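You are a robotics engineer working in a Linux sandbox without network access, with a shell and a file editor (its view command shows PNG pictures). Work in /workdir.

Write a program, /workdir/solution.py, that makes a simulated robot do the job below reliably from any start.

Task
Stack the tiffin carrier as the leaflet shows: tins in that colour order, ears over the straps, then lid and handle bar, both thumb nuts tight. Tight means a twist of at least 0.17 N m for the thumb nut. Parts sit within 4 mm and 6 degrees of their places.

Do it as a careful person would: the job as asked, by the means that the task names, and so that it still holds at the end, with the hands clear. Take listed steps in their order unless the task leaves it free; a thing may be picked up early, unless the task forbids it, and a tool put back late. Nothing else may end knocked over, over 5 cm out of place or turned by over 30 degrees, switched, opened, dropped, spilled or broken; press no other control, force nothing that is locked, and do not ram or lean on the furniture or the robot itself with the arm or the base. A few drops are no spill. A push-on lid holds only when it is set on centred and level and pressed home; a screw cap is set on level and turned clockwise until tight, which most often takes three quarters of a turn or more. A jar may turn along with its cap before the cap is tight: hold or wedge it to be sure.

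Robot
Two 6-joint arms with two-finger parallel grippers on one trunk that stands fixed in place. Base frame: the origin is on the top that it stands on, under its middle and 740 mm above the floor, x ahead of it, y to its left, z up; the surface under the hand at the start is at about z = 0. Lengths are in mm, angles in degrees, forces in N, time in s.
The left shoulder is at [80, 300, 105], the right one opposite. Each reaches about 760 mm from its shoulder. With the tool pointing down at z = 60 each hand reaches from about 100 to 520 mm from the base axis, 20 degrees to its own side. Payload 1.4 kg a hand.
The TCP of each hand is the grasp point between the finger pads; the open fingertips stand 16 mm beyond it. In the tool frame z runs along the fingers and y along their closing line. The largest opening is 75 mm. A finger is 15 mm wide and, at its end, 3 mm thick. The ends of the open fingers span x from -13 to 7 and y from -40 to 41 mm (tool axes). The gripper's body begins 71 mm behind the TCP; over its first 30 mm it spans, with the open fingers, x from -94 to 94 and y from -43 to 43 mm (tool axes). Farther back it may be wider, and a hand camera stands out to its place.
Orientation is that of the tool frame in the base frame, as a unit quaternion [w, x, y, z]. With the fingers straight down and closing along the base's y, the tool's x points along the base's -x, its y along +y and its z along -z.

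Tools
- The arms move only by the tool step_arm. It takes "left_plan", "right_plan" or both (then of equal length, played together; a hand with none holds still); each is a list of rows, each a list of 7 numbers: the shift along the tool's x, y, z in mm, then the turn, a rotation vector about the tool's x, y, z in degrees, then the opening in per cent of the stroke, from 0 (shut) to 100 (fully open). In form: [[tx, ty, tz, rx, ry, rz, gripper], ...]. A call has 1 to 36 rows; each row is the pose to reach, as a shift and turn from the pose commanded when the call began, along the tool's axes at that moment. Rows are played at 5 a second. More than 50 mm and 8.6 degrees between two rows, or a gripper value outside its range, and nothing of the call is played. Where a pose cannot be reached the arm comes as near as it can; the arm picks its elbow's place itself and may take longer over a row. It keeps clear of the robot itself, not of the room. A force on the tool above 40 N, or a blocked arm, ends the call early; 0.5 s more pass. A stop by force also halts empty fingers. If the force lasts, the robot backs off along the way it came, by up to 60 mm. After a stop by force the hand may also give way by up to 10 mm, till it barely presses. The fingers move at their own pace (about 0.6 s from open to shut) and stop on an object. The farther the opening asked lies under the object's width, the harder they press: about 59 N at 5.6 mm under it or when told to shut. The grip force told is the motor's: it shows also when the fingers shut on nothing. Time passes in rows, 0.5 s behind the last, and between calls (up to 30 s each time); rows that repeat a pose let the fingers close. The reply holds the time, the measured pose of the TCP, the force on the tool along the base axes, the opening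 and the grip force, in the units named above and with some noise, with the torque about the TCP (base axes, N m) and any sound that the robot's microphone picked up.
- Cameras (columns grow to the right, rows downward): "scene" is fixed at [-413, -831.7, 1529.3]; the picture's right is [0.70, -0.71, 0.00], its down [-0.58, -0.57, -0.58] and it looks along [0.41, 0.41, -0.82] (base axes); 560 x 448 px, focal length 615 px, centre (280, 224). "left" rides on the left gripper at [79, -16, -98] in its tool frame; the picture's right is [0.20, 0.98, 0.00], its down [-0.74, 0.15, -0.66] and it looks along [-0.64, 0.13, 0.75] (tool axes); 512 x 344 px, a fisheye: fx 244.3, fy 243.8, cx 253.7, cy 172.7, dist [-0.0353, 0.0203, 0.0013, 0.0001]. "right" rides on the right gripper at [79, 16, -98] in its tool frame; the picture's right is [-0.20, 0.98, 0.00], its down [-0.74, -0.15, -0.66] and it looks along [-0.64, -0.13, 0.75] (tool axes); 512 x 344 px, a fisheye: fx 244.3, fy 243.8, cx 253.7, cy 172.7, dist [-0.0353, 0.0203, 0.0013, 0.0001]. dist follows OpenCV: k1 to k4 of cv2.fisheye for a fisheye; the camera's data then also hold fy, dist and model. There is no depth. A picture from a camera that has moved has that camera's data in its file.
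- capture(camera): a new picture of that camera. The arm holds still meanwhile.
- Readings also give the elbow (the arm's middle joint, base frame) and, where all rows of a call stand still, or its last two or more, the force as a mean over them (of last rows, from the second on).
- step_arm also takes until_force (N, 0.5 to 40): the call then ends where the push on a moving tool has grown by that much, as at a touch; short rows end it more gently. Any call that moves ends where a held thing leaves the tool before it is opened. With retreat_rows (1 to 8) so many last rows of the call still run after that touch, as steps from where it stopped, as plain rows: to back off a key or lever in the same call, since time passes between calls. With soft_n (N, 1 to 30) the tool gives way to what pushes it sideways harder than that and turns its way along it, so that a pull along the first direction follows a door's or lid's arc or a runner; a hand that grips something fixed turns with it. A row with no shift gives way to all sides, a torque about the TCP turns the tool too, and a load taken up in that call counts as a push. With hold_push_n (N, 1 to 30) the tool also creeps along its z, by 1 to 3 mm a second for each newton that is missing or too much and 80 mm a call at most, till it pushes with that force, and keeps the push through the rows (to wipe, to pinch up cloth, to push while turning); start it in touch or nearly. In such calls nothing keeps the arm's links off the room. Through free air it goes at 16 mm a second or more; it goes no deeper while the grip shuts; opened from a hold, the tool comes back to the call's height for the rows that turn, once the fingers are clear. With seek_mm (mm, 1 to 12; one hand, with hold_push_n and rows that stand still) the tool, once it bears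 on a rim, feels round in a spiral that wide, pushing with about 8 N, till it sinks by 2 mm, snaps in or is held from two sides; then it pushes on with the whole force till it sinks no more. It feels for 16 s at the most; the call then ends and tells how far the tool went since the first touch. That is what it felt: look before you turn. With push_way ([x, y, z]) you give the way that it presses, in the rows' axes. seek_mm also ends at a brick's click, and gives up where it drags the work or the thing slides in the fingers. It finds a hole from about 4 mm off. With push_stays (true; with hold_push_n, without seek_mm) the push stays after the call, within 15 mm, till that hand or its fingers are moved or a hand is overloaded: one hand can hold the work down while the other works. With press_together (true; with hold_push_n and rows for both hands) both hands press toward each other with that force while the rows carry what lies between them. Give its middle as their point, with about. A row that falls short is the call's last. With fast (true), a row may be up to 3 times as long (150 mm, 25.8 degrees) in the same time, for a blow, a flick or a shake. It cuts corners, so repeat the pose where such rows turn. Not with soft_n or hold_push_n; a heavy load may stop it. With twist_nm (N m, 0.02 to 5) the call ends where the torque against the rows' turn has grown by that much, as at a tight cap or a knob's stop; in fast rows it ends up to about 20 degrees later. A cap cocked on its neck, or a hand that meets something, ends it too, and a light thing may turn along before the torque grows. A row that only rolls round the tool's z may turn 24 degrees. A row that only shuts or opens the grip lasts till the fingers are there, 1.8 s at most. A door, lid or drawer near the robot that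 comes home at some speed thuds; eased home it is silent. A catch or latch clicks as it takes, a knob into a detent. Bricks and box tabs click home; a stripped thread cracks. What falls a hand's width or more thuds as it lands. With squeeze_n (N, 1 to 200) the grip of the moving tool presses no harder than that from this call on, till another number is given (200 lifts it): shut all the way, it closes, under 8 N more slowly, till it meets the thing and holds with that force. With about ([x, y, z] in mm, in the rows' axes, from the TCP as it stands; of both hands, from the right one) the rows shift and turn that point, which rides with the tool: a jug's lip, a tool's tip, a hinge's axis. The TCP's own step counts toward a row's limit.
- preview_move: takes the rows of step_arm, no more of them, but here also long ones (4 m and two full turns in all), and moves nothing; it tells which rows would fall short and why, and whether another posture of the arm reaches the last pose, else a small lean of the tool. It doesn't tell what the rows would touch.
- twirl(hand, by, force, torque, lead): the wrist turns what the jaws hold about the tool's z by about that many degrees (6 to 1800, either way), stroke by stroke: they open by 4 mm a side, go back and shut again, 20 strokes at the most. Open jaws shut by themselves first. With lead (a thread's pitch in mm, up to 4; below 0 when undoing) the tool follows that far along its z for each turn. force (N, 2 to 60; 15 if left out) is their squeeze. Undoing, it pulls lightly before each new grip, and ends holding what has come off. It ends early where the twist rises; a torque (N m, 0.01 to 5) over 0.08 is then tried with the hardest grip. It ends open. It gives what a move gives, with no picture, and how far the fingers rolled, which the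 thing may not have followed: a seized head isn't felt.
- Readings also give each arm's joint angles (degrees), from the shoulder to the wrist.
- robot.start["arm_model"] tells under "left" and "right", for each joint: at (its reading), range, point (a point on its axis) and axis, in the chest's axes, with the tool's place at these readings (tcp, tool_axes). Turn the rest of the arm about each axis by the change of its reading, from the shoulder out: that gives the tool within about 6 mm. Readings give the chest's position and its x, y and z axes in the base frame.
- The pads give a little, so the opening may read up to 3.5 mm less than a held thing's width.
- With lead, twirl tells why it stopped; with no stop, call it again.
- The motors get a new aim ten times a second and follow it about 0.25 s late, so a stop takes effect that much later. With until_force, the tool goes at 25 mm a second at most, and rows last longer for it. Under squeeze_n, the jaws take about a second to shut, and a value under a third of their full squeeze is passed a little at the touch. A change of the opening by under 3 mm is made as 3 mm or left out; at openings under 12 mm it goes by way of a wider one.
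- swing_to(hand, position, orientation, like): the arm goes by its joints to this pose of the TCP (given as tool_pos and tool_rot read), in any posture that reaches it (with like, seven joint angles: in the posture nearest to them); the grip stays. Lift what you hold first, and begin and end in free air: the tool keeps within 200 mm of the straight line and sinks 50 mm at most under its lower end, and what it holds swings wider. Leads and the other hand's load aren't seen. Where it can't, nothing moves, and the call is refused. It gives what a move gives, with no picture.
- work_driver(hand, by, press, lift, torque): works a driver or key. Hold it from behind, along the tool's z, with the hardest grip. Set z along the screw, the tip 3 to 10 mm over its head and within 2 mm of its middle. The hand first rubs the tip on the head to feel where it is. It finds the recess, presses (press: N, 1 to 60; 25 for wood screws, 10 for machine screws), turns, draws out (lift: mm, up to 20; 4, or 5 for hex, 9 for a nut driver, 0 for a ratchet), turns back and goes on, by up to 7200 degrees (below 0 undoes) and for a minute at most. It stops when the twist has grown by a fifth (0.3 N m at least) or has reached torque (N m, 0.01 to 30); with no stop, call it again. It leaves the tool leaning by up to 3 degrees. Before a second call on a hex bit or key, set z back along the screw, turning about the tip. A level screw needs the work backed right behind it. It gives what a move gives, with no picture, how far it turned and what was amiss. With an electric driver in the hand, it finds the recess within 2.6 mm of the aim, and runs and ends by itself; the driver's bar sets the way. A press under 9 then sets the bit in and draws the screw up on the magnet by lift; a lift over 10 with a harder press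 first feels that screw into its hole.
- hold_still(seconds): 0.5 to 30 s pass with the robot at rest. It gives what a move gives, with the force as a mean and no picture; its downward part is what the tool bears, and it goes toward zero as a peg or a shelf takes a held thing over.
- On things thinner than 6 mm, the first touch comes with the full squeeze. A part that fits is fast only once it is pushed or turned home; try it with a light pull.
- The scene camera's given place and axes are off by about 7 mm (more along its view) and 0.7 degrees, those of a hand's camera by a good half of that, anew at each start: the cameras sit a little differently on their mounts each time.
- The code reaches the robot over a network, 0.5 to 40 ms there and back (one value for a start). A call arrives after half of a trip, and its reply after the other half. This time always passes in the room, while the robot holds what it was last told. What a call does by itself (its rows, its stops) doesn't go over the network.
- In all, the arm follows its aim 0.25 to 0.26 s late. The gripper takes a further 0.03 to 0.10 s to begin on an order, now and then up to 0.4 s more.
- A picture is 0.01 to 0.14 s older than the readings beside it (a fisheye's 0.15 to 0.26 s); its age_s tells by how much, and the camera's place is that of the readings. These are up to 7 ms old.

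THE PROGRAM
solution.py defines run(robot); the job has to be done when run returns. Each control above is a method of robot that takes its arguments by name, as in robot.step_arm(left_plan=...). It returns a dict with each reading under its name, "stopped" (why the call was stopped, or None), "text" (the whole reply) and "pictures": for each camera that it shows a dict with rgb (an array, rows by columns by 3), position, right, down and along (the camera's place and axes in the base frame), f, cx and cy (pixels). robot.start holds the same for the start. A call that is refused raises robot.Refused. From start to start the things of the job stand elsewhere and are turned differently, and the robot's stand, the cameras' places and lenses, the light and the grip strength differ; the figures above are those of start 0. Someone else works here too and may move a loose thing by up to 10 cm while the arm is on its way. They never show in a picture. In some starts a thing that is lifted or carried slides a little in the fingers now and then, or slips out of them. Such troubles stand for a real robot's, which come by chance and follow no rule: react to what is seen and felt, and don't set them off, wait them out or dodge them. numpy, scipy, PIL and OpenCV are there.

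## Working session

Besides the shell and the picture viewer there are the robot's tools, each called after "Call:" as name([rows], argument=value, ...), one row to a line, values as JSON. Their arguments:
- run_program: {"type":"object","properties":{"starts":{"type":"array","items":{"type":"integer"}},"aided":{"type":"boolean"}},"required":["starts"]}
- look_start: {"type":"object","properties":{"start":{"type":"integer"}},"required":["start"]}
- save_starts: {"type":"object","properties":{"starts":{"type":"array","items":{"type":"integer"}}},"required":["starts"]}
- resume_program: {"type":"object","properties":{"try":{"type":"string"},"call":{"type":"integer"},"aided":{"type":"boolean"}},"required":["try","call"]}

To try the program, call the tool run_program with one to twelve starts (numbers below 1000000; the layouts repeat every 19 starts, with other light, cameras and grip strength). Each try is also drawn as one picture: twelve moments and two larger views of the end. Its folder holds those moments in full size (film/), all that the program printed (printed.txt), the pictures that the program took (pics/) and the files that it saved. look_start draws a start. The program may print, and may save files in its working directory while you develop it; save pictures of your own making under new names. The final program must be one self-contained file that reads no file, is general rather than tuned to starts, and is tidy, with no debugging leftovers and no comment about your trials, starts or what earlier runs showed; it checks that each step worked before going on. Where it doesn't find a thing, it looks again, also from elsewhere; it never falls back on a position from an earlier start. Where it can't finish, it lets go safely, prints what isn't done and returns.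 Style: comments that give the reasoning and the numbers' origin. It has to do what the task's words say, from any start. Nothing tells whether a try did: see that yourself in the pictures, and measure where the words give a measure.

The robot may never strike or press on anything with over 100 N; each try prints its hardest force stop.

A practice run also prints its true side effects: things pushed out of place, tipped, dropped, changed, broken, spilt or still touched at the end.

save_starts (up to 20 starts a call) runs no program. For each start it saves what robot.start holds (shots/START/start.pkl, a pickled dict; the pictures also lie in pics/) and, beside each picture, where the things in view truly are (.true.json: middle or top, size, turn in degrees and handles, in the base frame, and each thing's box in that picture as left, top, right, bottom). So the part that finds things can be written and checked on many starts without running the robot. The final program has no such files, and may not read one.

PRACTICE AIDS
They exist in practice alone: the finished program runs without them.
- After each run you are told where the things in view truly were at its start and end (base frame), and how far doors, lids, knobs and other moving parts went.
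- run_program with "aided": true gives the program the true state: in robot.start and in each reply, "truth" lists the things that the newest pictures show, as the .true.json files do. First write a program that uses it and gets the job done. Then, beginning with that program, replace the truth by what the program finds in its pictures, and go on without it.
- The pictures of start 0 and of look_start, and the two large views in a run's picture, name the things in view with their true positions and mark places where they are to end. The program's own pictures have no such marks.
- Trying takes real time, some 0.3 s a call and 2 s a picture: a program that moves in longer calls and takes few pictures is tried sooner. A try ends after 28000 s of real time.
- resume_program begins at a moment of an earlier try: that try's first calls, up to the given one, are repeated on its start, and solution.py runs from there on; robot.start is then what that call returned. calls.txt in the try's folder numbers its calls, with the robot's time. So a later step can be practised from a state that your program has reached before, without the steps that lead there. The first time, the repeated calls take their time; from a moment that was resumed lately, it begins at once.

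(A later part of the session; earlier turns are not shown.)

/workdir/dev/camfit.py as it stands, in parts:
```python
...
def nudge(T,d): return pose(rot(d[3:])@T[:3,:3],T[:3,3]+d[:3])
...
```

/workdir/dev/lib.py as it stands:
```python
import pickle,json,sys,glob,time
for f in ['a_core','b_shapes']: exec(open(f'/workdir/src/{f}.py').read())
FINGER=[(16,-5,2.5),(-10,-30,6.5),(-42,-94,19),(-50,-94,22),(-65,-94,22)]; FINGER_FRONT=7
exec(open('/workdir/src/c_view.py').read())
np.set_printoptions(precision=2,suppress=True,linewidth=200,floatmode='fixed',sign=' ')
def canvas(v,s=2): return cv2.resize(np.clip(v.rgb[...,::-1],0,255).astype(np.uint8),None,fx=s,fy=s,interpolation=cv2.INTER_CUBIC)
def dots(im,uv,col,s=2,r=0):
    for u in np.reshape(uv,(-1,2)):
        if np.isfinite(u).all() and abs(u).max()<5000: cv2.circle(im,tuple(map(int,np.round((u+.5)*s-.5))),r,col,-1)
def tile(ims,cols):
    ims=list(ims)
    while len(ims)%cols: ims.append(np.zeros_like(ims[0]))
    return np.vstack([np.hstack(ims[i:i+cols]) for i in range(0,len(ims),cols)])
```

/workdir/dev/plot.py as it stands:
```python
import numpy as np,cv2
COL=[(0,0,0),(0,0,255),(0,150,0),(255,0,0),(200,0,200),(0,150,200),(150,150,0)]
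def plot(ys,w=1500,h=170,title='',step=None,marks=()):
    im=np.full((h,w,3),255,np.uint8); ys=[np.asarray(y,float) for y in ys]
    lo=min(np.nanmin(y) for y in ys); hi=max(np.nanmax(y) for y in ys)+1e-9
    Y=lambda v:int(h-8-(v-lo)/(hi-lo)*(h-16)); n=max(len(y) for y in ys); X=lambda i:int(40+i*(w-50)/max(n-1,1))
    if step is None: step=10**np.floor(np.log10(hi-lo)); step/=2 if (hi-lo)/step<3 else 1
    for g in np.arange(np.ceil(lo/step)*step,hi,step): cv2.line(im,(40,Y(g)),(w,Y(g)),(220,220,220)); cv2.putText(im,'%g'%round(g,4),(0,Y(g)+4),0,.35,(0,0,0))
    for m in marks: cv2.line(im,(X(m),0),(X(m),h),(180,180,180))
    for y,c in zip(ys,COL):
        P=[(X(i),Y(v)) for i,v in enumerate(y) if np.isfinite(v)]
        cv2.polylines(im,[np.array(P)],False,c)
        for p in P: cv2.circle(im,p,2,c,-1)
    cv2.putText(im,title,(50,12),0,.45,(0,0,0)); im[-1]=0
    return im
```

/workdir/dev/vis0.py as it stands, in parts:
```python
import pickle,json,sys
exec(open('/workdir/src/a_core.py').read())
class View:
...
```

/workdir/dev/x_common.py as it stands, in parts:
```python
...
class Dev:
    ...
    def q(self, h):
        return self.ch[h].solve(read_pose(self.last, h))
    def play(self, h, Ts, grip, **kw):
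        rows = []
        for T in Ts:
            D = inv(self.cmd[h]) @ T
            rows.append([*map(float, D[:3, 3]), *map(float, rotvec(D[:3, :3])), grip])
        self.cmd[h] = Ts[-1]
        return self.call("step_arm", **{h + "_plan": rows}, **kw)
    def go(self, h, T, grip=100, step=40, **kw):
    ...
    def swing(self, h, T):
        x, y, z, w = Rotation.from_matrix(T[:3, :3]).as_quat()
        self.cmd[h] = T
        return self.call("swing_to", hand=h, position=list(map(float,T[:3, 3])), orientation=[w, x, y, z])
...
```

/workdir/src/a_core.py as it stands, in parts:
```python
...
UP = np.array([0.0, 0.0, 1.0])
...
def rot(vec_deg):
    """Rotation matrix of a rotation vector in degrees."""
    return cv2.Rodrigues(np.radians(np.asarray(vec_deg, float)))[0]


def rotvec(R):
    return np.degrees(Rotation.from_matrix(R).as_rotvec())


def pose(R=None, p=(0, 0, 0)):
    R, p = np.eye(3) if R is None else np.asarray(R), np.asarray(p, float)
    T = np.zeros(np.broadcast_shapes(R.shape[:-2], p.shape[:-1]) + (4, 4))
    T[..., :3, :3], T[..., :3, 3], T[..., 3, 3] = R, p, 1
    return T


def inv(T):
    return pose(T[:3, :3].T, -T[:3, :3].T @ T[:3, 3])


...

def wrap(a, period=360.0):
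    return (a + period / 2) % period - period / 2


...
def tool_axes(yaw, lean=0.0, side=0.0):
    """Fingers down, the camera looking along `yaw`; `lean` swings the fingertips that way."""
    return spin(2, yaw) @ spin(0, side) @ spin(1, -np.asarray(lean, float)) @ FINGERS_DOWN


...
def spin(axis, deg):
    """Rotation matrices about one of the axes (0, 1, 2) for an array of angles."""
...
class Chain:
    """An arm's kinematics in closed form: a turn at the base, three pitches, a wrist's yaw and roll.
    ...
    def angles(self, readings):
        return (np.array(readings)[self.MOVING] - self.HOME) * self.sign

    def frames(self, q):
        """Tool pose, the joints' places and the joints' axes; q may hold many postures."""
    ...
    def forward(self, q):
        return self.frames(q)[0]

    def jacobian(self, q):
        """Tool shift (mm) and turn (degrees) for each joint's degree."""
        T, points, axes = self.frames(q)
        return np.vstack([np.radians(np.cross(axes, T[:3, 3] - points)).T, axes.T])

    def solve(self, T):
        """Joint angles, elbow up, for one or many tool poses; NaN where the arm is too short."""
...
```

View /workdir/dev/a.png

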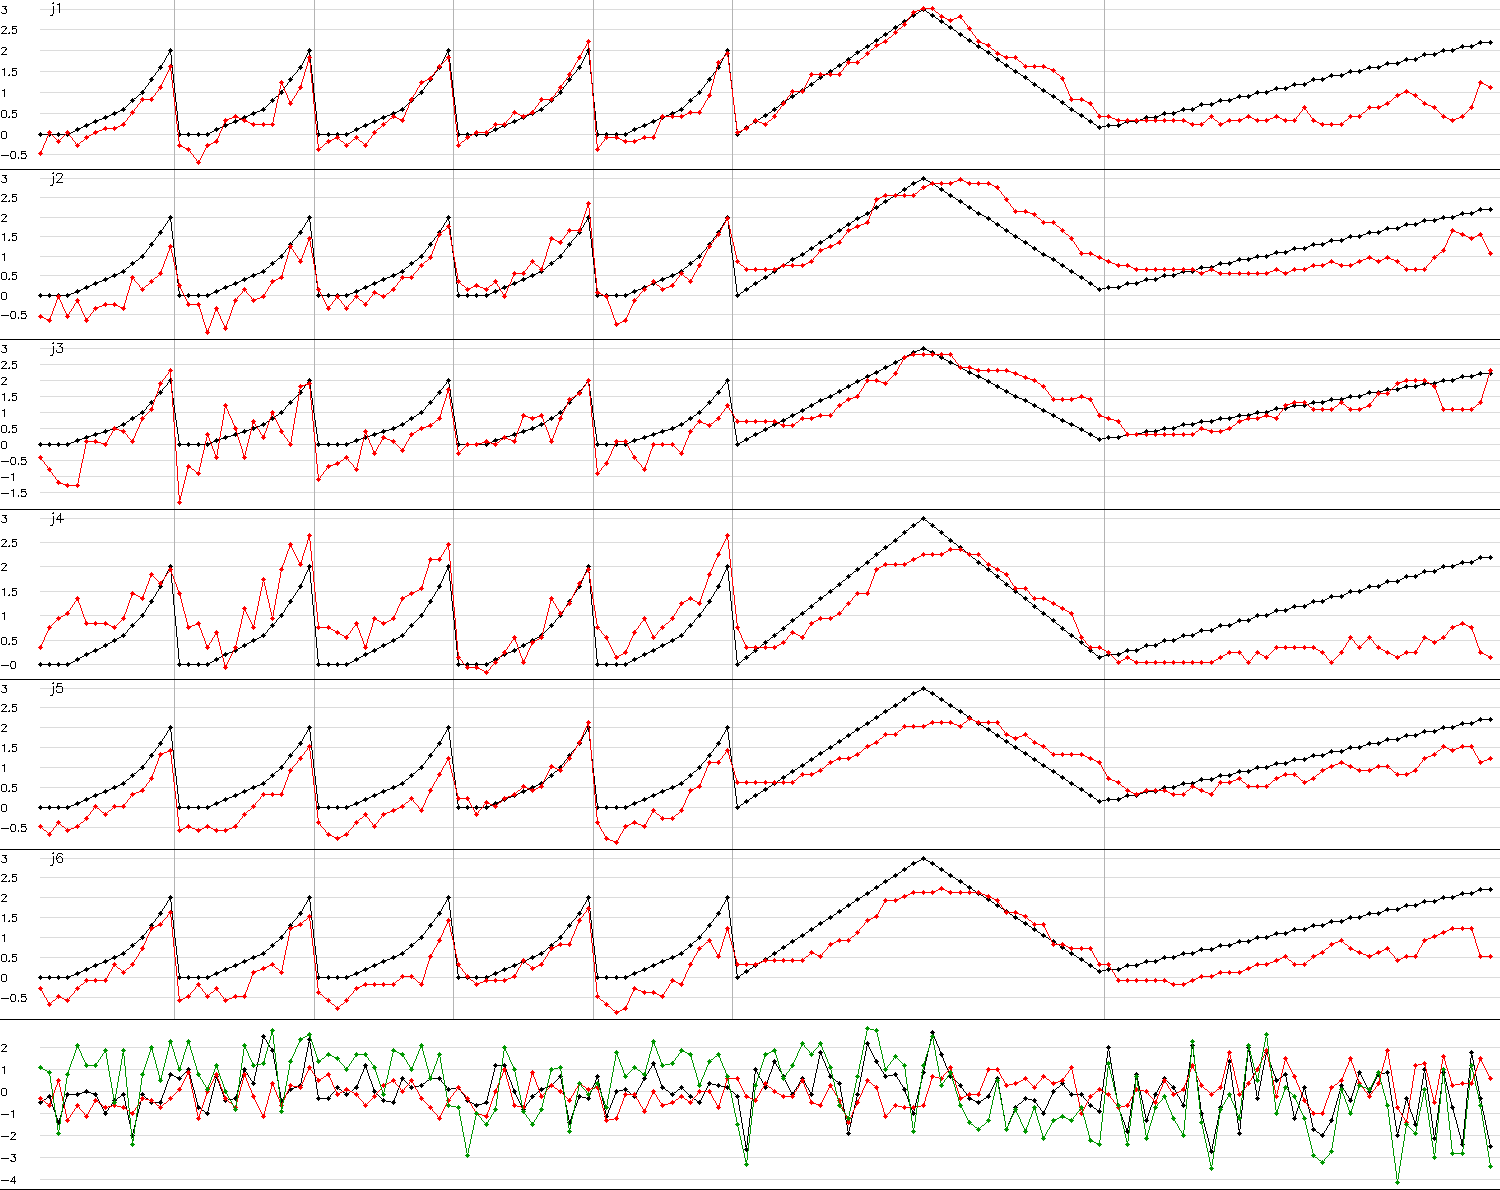

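```bash
cd /workdir && python3 - <<'E'
exec(open('dev/lib.py').read())
exec(open('dev/plot.py').read())
R=pickle.load(open('runs/009_start3/R.pkl','rb'))
st=pickle.load(open('shots/3/start.pkl','rb')); C=Chain(st,'right')
T=pose(tool_axes(20, 30), [350, -200, 260]); q0=C.solve(T)
s=np.array([r[1]*(.3 if r[0]=='pulse' else 1) for r in R]); q=np.array([r[2] for r in R])
A=C.forward(q0+s[:,None]); B=C.forward(q0+q)
e=np.c_[B[:,:3,3]-A[:,:3,3],rotvec(B[:,:3,:3]@A[:,:3,:3].transpose(0,2,1))]
b=np.c_[B[:,:3,3]-T[:3,3],rotvec(B[:,:3,:3]@T[:3,:3].T)]
cv2.imwrite('dev/a.png',np.vstack([plot([e[:,j]],title='xyzXYZ'[j],marks=[14.5,29.5,44.5,59.5,74.5,114.5],step=1 if j<3 else .5) for j in range(6)]))
for i in range(5): print(e[15*i:15*i+15].mean(0),e[15*i:15*i+15].std(0))
print(np.corrcoef((q-s[:,None])[:45].T))
print(C.jacobian(q0))
E
sed -n 1,12p runs/009_start3/calls.txt | cut -c1-200
```

```text
[-2.05 -3.44  4.71 -0.05 -0.58 -0.84] [ 0.72  0.82  1.44  0.11  0.17  0.11]
[-2.13 -3.35  3.14 -0.13 -0.23 -0.93] [ 1.15  1.14  1.69  0.09  0.12  0.10]
[-1.17 -2.72  3.31 -0.22 -0.29 -1.00] [ 0.60  0.74  0.91  0.10  0.12  0.13]
[ 0.24  0.88 -1.13  0.02  0.25 -0.05] [ 0.68  0.70  1.04  0.10  0.18  0.12]
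[-0.70 -2.33  3.02 -0.09 -0.28 -1.03] [ 0.79  0.83  0.88  0.10  0.12  0.12]
[[ 1.00  0.13 -0.09  0.02 -0.73 -0.86]
 [ 0.13  1.00 -0.75  0.59 -0.23 -0.25]
 [-0.09 -0.75  1.00 -0.90  0.06  0.09]
 [ 0.02  0.59 -0.90  1.00  0.06 -0.03]
 [-0.73 -0.23  0.06  0.06  1.00  0.73]
 [-0.86 -0.25  0.09 -0.03  0.73  1.00]]
[[-1.75  2.56 -1.79 -3.80 -0.95  0.26]
 [ 5.06  0.88 -0.61 -1.30  2.74 -0.72]
 [ 0.00 -5.00 -5.29 -1.43  0.01  0.00]
 [ 0.00 -0.32 -0.32 -0.32  0.82 -0.47]
 [ 0.00  0.95  0.95  0.95  0.28 -0.17]
 [ 1.00  0.00  0.00  0.00  0.50  0.87]]
1 1.2 s swing_to
2 2.5 s step_arm
3 4.0 s step_arm
4 5.6 s step_arm
5 7.1 s step_arm
6 8.6 s step_arm
7 10.1 s step_arm
8 11.6 s step_arm
9 13.1 s step_arm
10 14.7 s step_arm
11 16.2 s step_arm
12 17.7 s step_arm
```

View /workdir/dev/a.png

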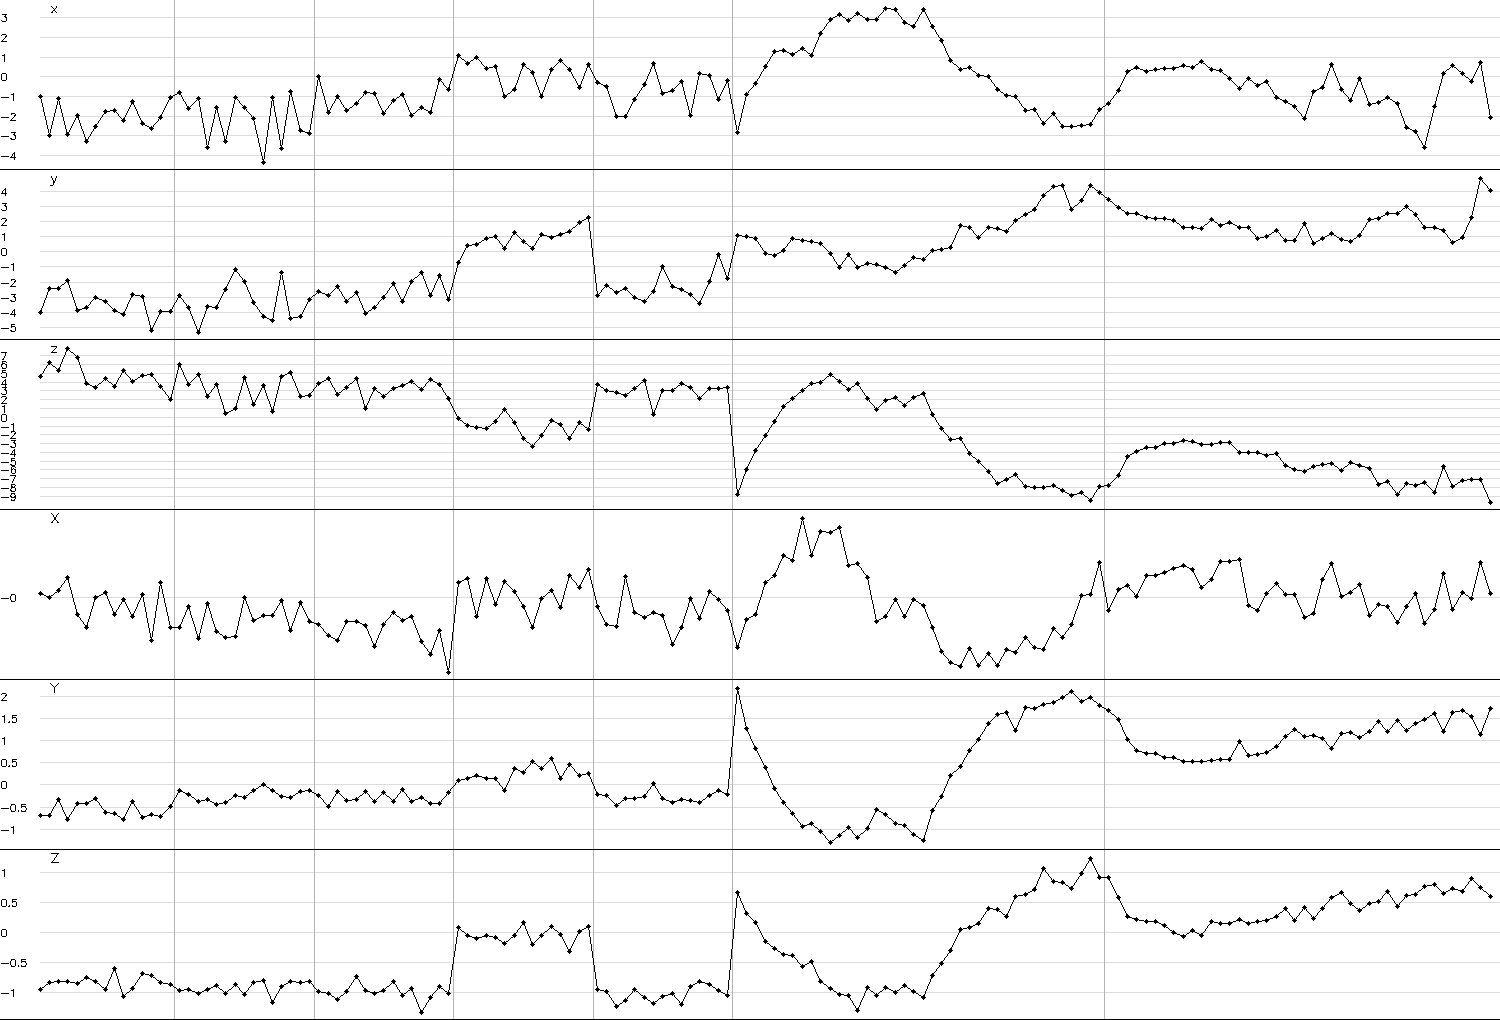

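```bash
cd /workdir && cat > dev/x6.py <<'E'

def run(robot):
    D = Dev(robot)
    R=[]
    try:
        for h,sg in (("right",-1),("left",1)): D.swing(h, pose(tool_axes(0, 50), [360, 300*sg, 330]))
        h="right"; C=D.ch[h]
        T=pose(tool_axes(0, 40), [380, -300, 290]); q0=C.solve(T); d=np.array([1,1,-1,-1,-1,-1.])
        for step,n,N,kw in [(.02,1,25,{}),(.06,1,25,{}),(.2,1,25,{}),(.6,1,25,{}),(.6,6,25,{}),(.6,2,25,dict(until_force=20)),(.6,2,25,dict(soft_n=2))]:
            D.go(h,C.forward(q0-d*(3+step*N/2)),0); q=q0-d*step*N/2
            D.go(h,C.forward(q),0)
            for k in range(N):
                r=D.play(h,[C.forward(q+d*step*(i+1)/n) for i in range(n)],0,**kw); q=q+d*step
                R.append((step,q,D.q(h),r[h+"_contact_force"],r["clock"]))
            if step==.6 and n==1:
              for k in range(10):
                r=D.play(h,[D.cmd[h]],0)
                R.append((0,q,D.q(h),r[h+"_contact_force"],r["clock"]))
        print(r["text"][-400:])
    finally:
        pickle.dump(R,open("R.pkl","wb"))
E
cat src/a_core.py dev/x_common.py dev/x6.py > solution.py
```

```text
(no output)
```

Call:
run_program(starts=[3], aided=true)

```text
start 3: the program ran to its end; ended at 184 s after 201 calls; force stops 0; side effects: none; picture: runs/010_start3/film.png
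truly, at the start (base frame, mm): tiffin carrier frame middle [404.0, -134.0, 86.0], turned -159.0 degrees; tiffin tin middle [410.0, -384.0, 31.0], turned 92.0 degrees; tiffin tin middle [251.0, 63.0, 31.0], turned -180.0 degrees; tiffin tin middle [411.0, 49.0, 31.0], turned -91.0 degrees; tiffin lid middle [232.0, -312.0, 22.0], turned 95.0 degrees; handle bar middle [339.0, 166.0, 30.0], turned -1.0 degrees; thumb nut middle [364.0, 258.0, 11.0], turned -27.0 degrees; thumb nut middle [430.0, 207.0, 15.0], turned -3.0 degrees; parts board middle [346.0, -338.0, 4.0], turned -90.0 degrees; parts board middle [338.0, 111.0, 4.0], turned -91.0 degrees; face towel middle [451.0, -558.0, 24.0], its own corners [[440.0, -492.0, 18.0], [481.0, -569.0, 3.0], [481.0, -497.0, 22.0], [351.0, -653.0, 4.0]], 24% lying open; tiffin carrier leaflet middle [626.0, -95.0, 133.0], turned -90.0 degrees
truly, at the end (base frame, mm): tiffin carrier frame middle [404.0, -134.0, 86.0], turned -159.0 degrees; tiffin tin middle [410.0, -384.0, 31.0], turned 92.0 degrees; tiffin tin middle [251.0, 63.0, 31.0], turned -180.0 degrees; tiffin tin middle [411.0, 49.0, 31.0], turned -91.0 degrees; tiffin lid middle [232.0, -312.0, 22.0], turned 95.0 degrees; handle bar middle [339.0, 166.0, 30.0], turned -1.0 degrees; thumb nut middle [364.0, 258.0, 11.0], turned -27.0 degrees; thumb nut middle [430.0, 207.0, 15.0], turned -3.0 degrees; parts board middle [346.0, -338.0, 4.0], turned -90.0 degrees; tiffin carrier leaflet middle [626.0, -95.0, 133.0], turned -90.0 degrees; parts board middle [338.0, 111.0, 4.0], turned -91.0 degrees; face towel middle [451.0, -558.0, 24.0], its own corners [[440.0, -492.0, 18.0], [481.0, -569.0, 3.0], [481.0, -497.0, 22.0], [351.0, -653.0, 4.0]], 24% lying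 open
022, 0.916, -0.008]
right_contact_force: [-3.0, -1.4, -2.3]
right_torque: [0.01, 0.07, 0.13]
right_gripper_width: 0.0
right_finger_force: 39.4
right_joint angles: [7.1, 0.4, 0.0, 70.9, 62.0, 97.0, 6.8]
right_elbow: [81.1, -297.0, 369.0]
right joints allow a turn about the tool's z of: [110.0, -130.0]
chest position: [0.1, -0.0, 105.0]
chest axes: [[1.0, 0.0, 0.0], [0.0, 1.0, 0.0], [0.0, 0.0, 1.0]]
```

```bash
cd /workdir && python3 - <<'E'
exec(open('dev/lib.py').read())
exec(open('dev/plot.py').read())
R=pickle.load(open('runs/010_start3/R.pkl','rb'))
st=pickle.load(open('shots/3/start.pkl','rb')); C=Chain(st,'right')
A=C.forward(np.array([r[1] for r in R])); B=C.forward(np.array([r[2] for r in R]))
e=np.c_[B[:,:3,3]-A[:,:3,3],rotvec(B[:,:3,:3]@A[:,:3,:3].transpose(0,2,1))]
m=[24.5,49.5,74.5,99.5,109.5,134.5,159.5]
inc=np.clip(np.diff(B[:,:3,3],axis=0),-3,3)
cv2.imwrite('dev/a.png',np.vstack([plot([e[:,j]],title='xyzXYZ'[j],marks=m,step=1) for j in range(3)]+[plot(e[:,3:].T,marks=m),plot(inc.T,marks=m,h=250),plot(np.array([r[3] for r in R]).T,marks=m)]))
print(np.diff([r[4] for r in R])[::12])
E
```

```text
[ 0.80  0.70  2.20  0.70  0.70  0.80  0.70  0.70  0.80  0.70  1.70  1.70  0.90  0.90  0.90  0.90]
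```

View /workdir/dev/a.png

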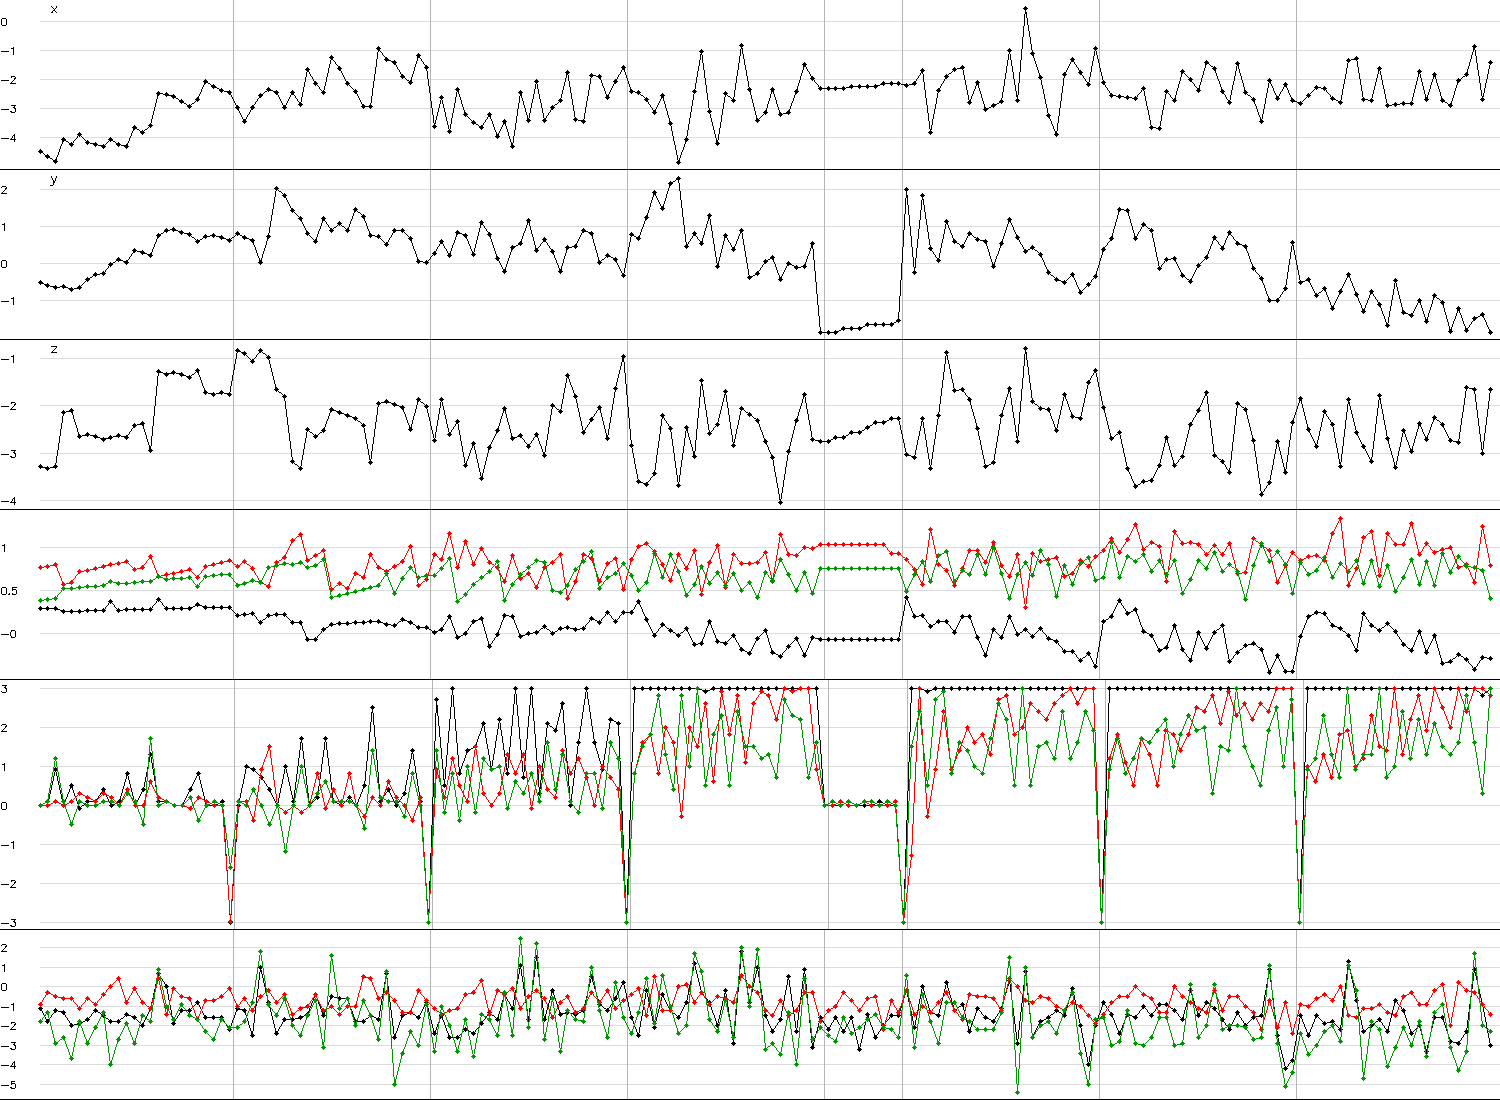

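```bash
cd /workdir && cat > dev/x7.py <<'E'

def run(robot):
    D = Dev(robot)
    R=[]
    try:
        for h,sg in (("right",-1),("left",1)): D.swing(h, pose(tool_axes(0, 50), [360, 300*sg, 330]))
        h="right"; C=D.ch[h]
        T=pose(tool_axes(0, 40), [380, -300, 290]); q0=C.solve(T); d=np.array([1,1,-1,-1,-1,-1.])
        U=dict(until_force=25)
        for step,n,N,kw in [(.06,1,30,U),(.06,1,30,U),(.2,1,20,U)]:
            D.go(h,C.forward(q0-d*(3+step*N/2)),0); q=q0-d*step*N/2
            D.go(h,C.forward(q),0,**U)
            for k in range(N):
                r=D.play(h,[C.forward(q+d*step*(i+1)/n) for i in range(n)],0,**kw); q=q+d*step
                R.append((step,q,D.q(h),r[h+"_contact_force"],r["clock"],C.angles(r[h+"_joint angles"])))
        D.go(h,T,0)
        for seq in [(1.5,2,2,0),(1.2,-1.0,.8,-.7,.6,-.5,.4,-.3,0)]:
            for s in (0,0,0,0,0,.1,.2,.3,.4,.5,.6,.7,.8,.9,1.0):
                r=D.play(h,[C.forward(q0+(s-a)*d) for a in seq],0,**U)
                R.append((0,q0+s*d,D.q(h),r[h+"_contact_force"],r["clock"],C.angles(r[h+"_joint angles"])))
    finally:
        pickle.dump(R,open("R.pkl","wb"))
E
cat src/a_core.py dev/x_common.py dev/x7.py > solution.py
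```

```text
(no output)
```

Call:
run_program(starts=[3], aided=true)

```text
start 3: the program ran to its end; ended at 173 s after 119 calls; force stops 0; side effects: none; picture: runs/011_start3/film.png
truly, at the start (base frame, mm): tiffin carrier frame middle [404.0, -134.0, 86.0], turned -159.0 degrees; tiffin tin middle [410.0, -384.0, 31.0], turned 92.0 degrees; tiffin tin middle [251.0, 63.0, 31.0], turned -180.0 degrees; tiffin tin middle [411.0, 49.0, 31.0], turned -91.0 degrees; tiffin lid middle [232.0, -312.0, 22.0], turned 95.0 degrees; handle bar middle [339.0, 166.0, 30.0], turned -1.0 degrees; thumb nut middle [364.0, 258.0, 11.0], turned -27.0 degrees; thumb nut middle [430.0, 207.0, 15.0], turned -3.0 degrees; parts board middle [346.0, -338.0, 4.0], turned -90.0 degrees; parts board middle [338.0, 111.0, 4.0], turned -91.0 degrees; face towel middle [451.0, -558.0, 24.0], its own corners [[440.0, -492.0, 18.0], [481.0, -569.0, 3.0], [481.0, -497.0, 22.0], [351.0, -653.0, 4.0]], 24% lying open; tiffin carrier leaflet middle [626.0, -95.0, 133.0], turned -90.0 degrees
truly, at the end (base frame, mm): tiffin carrier frame middle [404.0, -134.0, 86.0], turned -159.0 degrees; tiffin tin middle [410.0, -384.0, 31.0], turned 92.0 degrees; tiffin tin middle [251.0, 63.0, 31.0], turned -180.0 degrees; tiffin tin middle [411.0, 49.0, 31.0], turned -91.0 degrees; tiffin lid middle [232.0, -312.0, 22.0], turned 95.0 degrees; handle bar middle [339.0, 166.0, 30.0], turned -1.0 degrees; thumb nut middle [364.0, 258.0, 11.0], turned -27.0 degrees; thumb nut middle [430.0, 207.0, 15.0], turned -3.0 degrees; parts board middle [346.0, -338.0, 4.0], turned -90.0 degrees; tiffin carrier leaflet middle [626.0, -95.0, 133.0], turned -90.0 degrees;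 parts board middle [338.0, 111.0, 4.0], turned -91.0 degrees; face towel middle [451.0, -558.0, 24.0], its own corners [[440.0, -492.0, 18.0], [481.0, -569.0, 3.0], [481.0, -497.0, 22.0], [351.0, -653.0, 4.0]], 24% lying open
```

```bash
cd /workdir && python3 - <<'E'
exec(open('dev/lib.py').read())
exec(open('dev/plot.py').read())
R=pickle.load(open('runs/011_start3/R.pkl','rb'))
st=pickle.load(open('shots/3/start.pkl','rb')); C=Chain(st,'right')
qc=np.array([r[1] for r in R]); q=np.array([r[5] for r in R])
A=C.forward(qc); B=C.forward(np.array([r[2] for r in R]))
e=np.c_[B[:,:3,3]-A[:,:3,3],rotvec(B[:,:3,:3]@A[:,:3,:3].transpose(0,2,1))]
m=[29.5,59.5,79.5,94.5]
cv2.imwrite('dev/a.png',np.vstack([plot(e[:,:3].T,marks=m,step=1,h=300)]+[plot([(q-qc)[:,j]],marks=m,h=110,step=.2,title='j%d'%(j+1)) for j in range(6)]+[plot(np.array([r[3] for r in R]).T,marks=m,h=120)]))
print(np.diff([r[4] for r in R])[::12])
E
```

```text
[ 0.70  0.70  0.70  0.70  0.70  0.70  0.70  2.30  4.70  4.70]
```

View /workdir/dev/a.png

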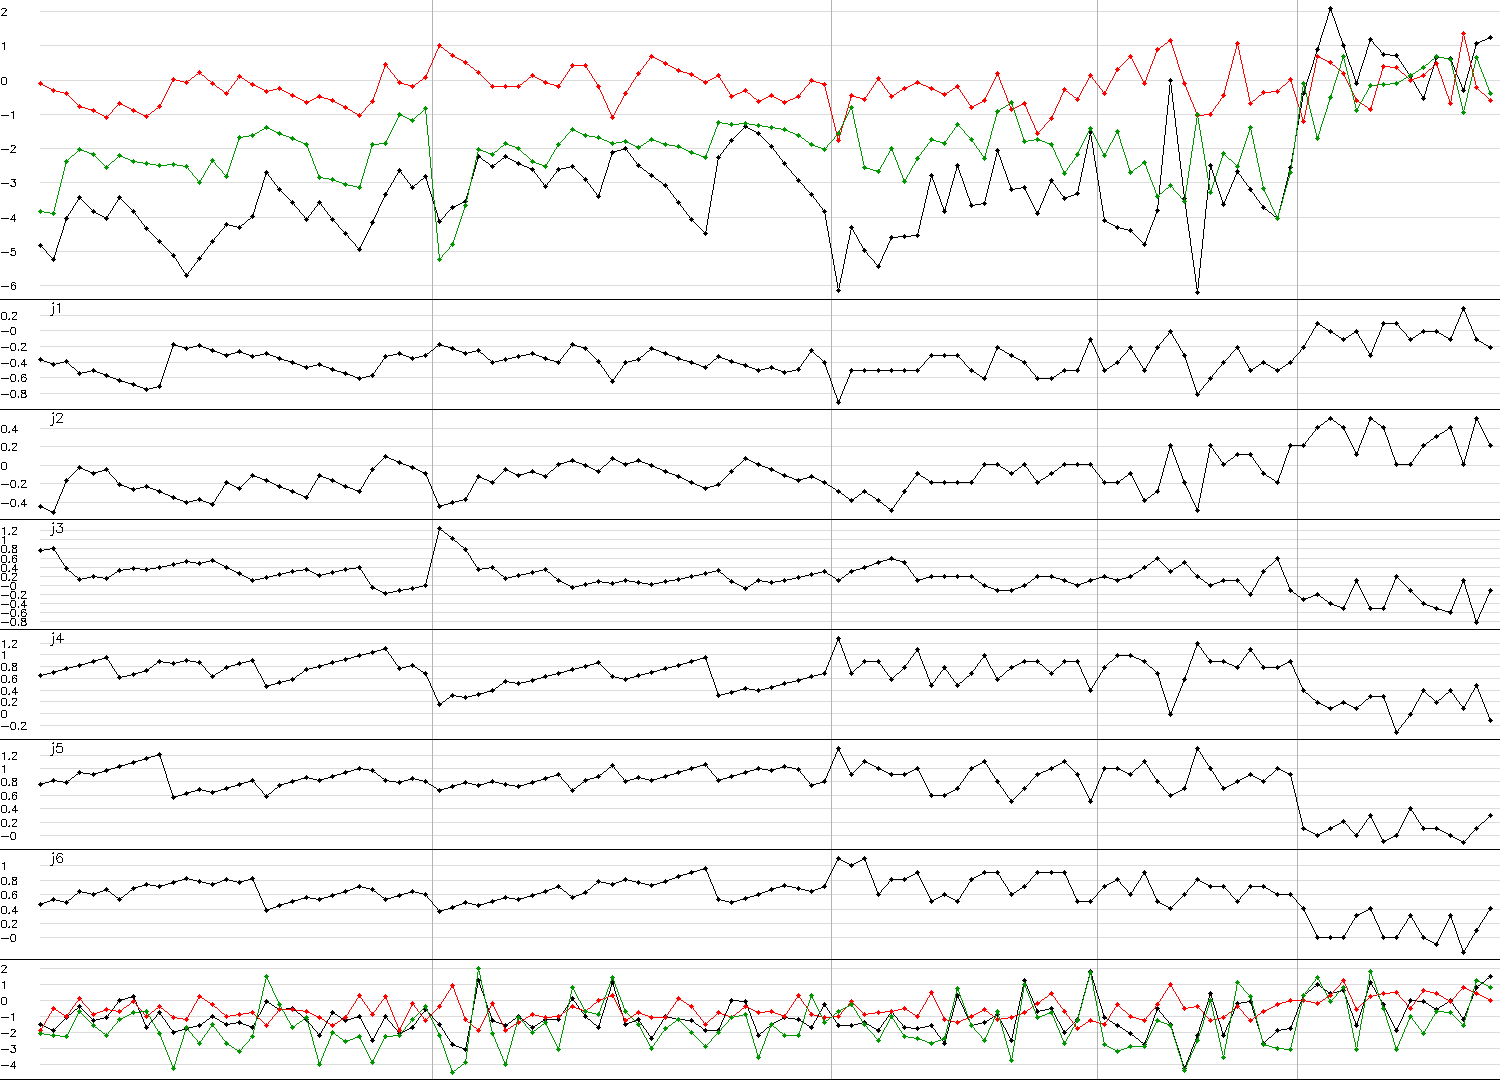

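```bash
cd /workdir
cat > dev/toy.py <<'E'
exec(open('dev/lib.py').read())
st=pickle.load(open('shots/3/start.pkl','rb')); C=Chain(st,'right')
rng=np.random.default_rng(0)
for T in (pose(tool_axes(20, 25), [350, -200, 190]),pose(tool_axes(85, 35), [330, -120, 190])):
  q0=C.solve(T); J=C.jacobian(q0); Ji=np.linalg.inv(J)
  print(q0,'joint noise',np.linalg.norm(Ji[:,:3],axis=1))
  w0=np.array([.3,.45,.65,.65,.5,.45])
  A=J-np.outer(J[:,1],J[2])/J[2,1]; A=A[[0,1,3,4,5]]*np.array([1,1,.15,.15,.6])[:,None]
  for name,cost in [('all',[1,1e3,1,1,1,1]),('noj1',[1e3,1e3,1,1,1,1]),('wrist',[1e3,1e3,1e3,1,1,1]),('soft',[30,1e3,10,1,1,1])]:
   for k,soft in [(1,.25),(.8,.1),(.8,.25),(.6,.1),(1,.5),(.4,.1)]:
    N=[]
    for t in range(300):
        w=w0*np.exp(rng.normal(0,.15,6)); b=rng.normal(0,.12,6); q=Ji[:,:3]@rng.normal(0,1.3,3)+rng.normal(0,.1,6); stuck=np.zeros(6)
        for n in range(60):
            e=A@q
            if np.linalg.norm(e)<.35: break
            dq=-np.linalg.solve(A.T@A+np.diag(cost)*.1,A.T@e)
            s=np.clip(dq/soft,-1,1)
            c=q+dq+(k*w0+stuck)*s+b+Ji[:,:3]@rng.normal(0,.95,3)
            qn=np.clip(q,c-w,c+w); stuck=np.where(abs(qn-q)<.03,np.minimum(stuck+.06*abs(s),.4),0); q=qn
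        N.append(n)
    print(name,k,soft,'%.1f %d'%(np.mean(N),np.percentile(N,90)),end=' | ')
   print()
E
python3 dev/toy.py
```

```text
[ 18.93  -4.44   4.89 -25.44   0.45   0.97] joint noise [ 0.21  0.22  0.34  0.23  0.09  0.19]
all 1 0.25 18.8 47 | all 0.8 0.1 10.4 22 | all 0.8 0.25 21.5 59 | all 0.6 0.1 11.9 26 | all 1 0.5 32.8 59 | all 0.4 0.1 16.3 34 | 
noj1 1 0.25 21.7 59 | noj1 0.8 0.1 10.8 24 | noj1 0.8 0.25 25.1 59 | noj1 0.6 0.1 17.5 59 | noj1 1 0.5 33.7 59 | noj1 0.4 0.1 22.8 59 | 
wrist 1 0.25 18.3 59 | wrist 0.8 0.1 10.4 24 | wrist 0.8 0.25 22.3 59 | wrist 0.6 0.1 13.7 39 | wrist 1 0.5 34.5 59 | wrist 0.4 0.1 22.2 59 | 
soft 1 0.25 17.9 59 | soft 0.8 0.1 8.5 17 | soft 0.8 0.25 26.3 59 | soft 0.6 0.1 13.4 28 | soft 1 0.5 37.5 59 | soft 0.4 0.1 18.6 59 | 
[ 24.55   0.03   1.76 -20.84  29.93  55.32] joint noise [ 0.20  0.22  0.36  0.26  0.06  0.21]
all 1 0.25 19.7 50 | all 0.8 0.1 9.1 20 | all 0.8 0.25 22.2 59 | all 0.6 0.1 12.3 26 | all 1 0.5 34.3 59 | all 0.4 0.1 16.4 33 | 
noj1 1 0.25 15.3 38 | noj1 0.8 0.1 10.0 20 | noj1 0.8 0.25 25.4 59 | noj1 0.6 0.1 17.7 59 | noj1 1 0.5 33.5 59 | noj1 0.4 0.1 22.2 59 | 
wrist 1 0.25 14.6 54 | wrist 0.8 0.1 9.9 19 | wrist 0.8 0.25 21.0 59 | wrist 0.6 0.1 13.7 45 | wrist 1 0.5 30.9 59 | wrist 0.4 0.1 22.4 59 | 
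soft 1 0.25 17.4 50 | soft 0.8 0.1 9.7 20 | soft 0.8 0.25 22.1 59 | soft 0.6 0.1 14.3 35 | soft 1 0.5 34.7 59 | soft 0.4 0.1 19.0 54 | 
```

```bash
cd /workdir && cp src/b_shapes.py dev/b_shapes_old.py && cat >> src/a_core.py <<'E'
E
python3 - <<'E'
s=open('/workdir/src/a_core.py').read()
s=s.replace('''def wrap(a, period=360.0):''','''def nudge(step):
    """The pose that a shift (mm) and a turn (rotation vector, degrees) make."""
    step = np.asarray(step, float)
    return pose(rot(step[..., 3:]), step[..., :3])


def gap(A, B):
    """The nudge, in A's own axes, that takes A to B."""
    D = inv(A) @ B
    return np.concatenate([D[..., :3, 3], rotvec(D[..., :3, :3])], -1)


def raised(T, height):
    return pose(None, UP * height) @ T


def upright(point, yaw=0.0):
    return pose(spin(2, yaw), point)


def tilt(T):
    return np.degrees(np.arccos(np.clip(T[..., 2, 2], -1, 1)))


def apart(a, b):
    """Distance as seen from above."""
    return np.linalg.norm(np.subtract(a, b)[..., :2], axis=-1)


def wrap(a, period=360.0):''')
s=s.replace('''    return cv2.Rodrigues(np.radians(np.asarray(vec_deg, float)))[0]''','''    return Rotation.from_rotvec(np.radians(vec_deg)).as_matrix()''')
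s=s.replace('''    return pose(T[:3, :3].T, -T[:3, :3].T @ T[:3, 3])''','''    R = np.swapaxes(T[..., :3, :3], -1, -2)
    return pose(R, -(R @ T[..., :3, 3:])[..., 0])''')
s=s.rstrip('\n')+'''

    def burden(self, q):
        """The torque (N m) that the arm's own weight puts on each joint, from guessed masses (kg)."""
        T, points, axes = self.frames(q)
        _, shoulder, elbow, pitch, wrist, _ = np.moveaxis(points, -2, 0)
        lumps = [(1.5, (shoulder + elbow) / 2), (1.0, (elbow + pitch) / 2), (0.5, wrist + 55 * axes[..., 4, :]),
                 (0.4, wrist), (0.6, T[..., :3, :] @ [-40, 0, -90, 1])]
        torque = np.zeros(np.shape(q))
        for last, (mass, middle) in enumerate(lumps, 2):
            lever = middle[..., None, :] - points[..., :last, :]
            torque[..., :last] += (np.cross(lever, -9.81e-3 * mass * UP) * axes[..., :last, :]).sum(-1)
        return torque
'''
open('/workdir/src/a_core.py','w').write(s)
E
python3 -c "
import scipy,cv2,numpy;print(scipy.__version__,cv2.__version__,numpy.__version__)"
cat start0/pics/000_right.json; python3 - <<'E'
import sys
sys.argv=['x']
exec(open('/workdir/dev/lib.py').read())
import cv2
ims=[cv2.imread(f'/workdir/runs/005_start2/pics/{n}.png')[::-1,::-1] for n in ('028_right','031_right','033_right','000_left')]
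c=[ims[0][70:290,0:260],ims[1][110:330,130:390],ims[2][124:344,252:512],ims[3][124:344,140:400]]
cv2.imwrite('/workdir/dev/a.png',tile([cv2.resize(i,None,fx=3,fy=3,interpolation=cv2.INTER_CUBIC) for i in c],2))
E
```

```text
1.16.1 4.12.0 2.3.5
{"position": [321.8, -278.5, 221.4], "right": [0.2044, 0.9788, 0.0065], "down": [0.748, -0.1604, 0.6441], "along": [0.6315, -0.1268, -0.765], "f": 244.3, "cx": 253.7, "cy": 172.7, "fy": 243.8, "dist": [-0.0353, 0.0203, 0.0013, 0.0001], "model": "fisheye", "age_s": 0.19}
```

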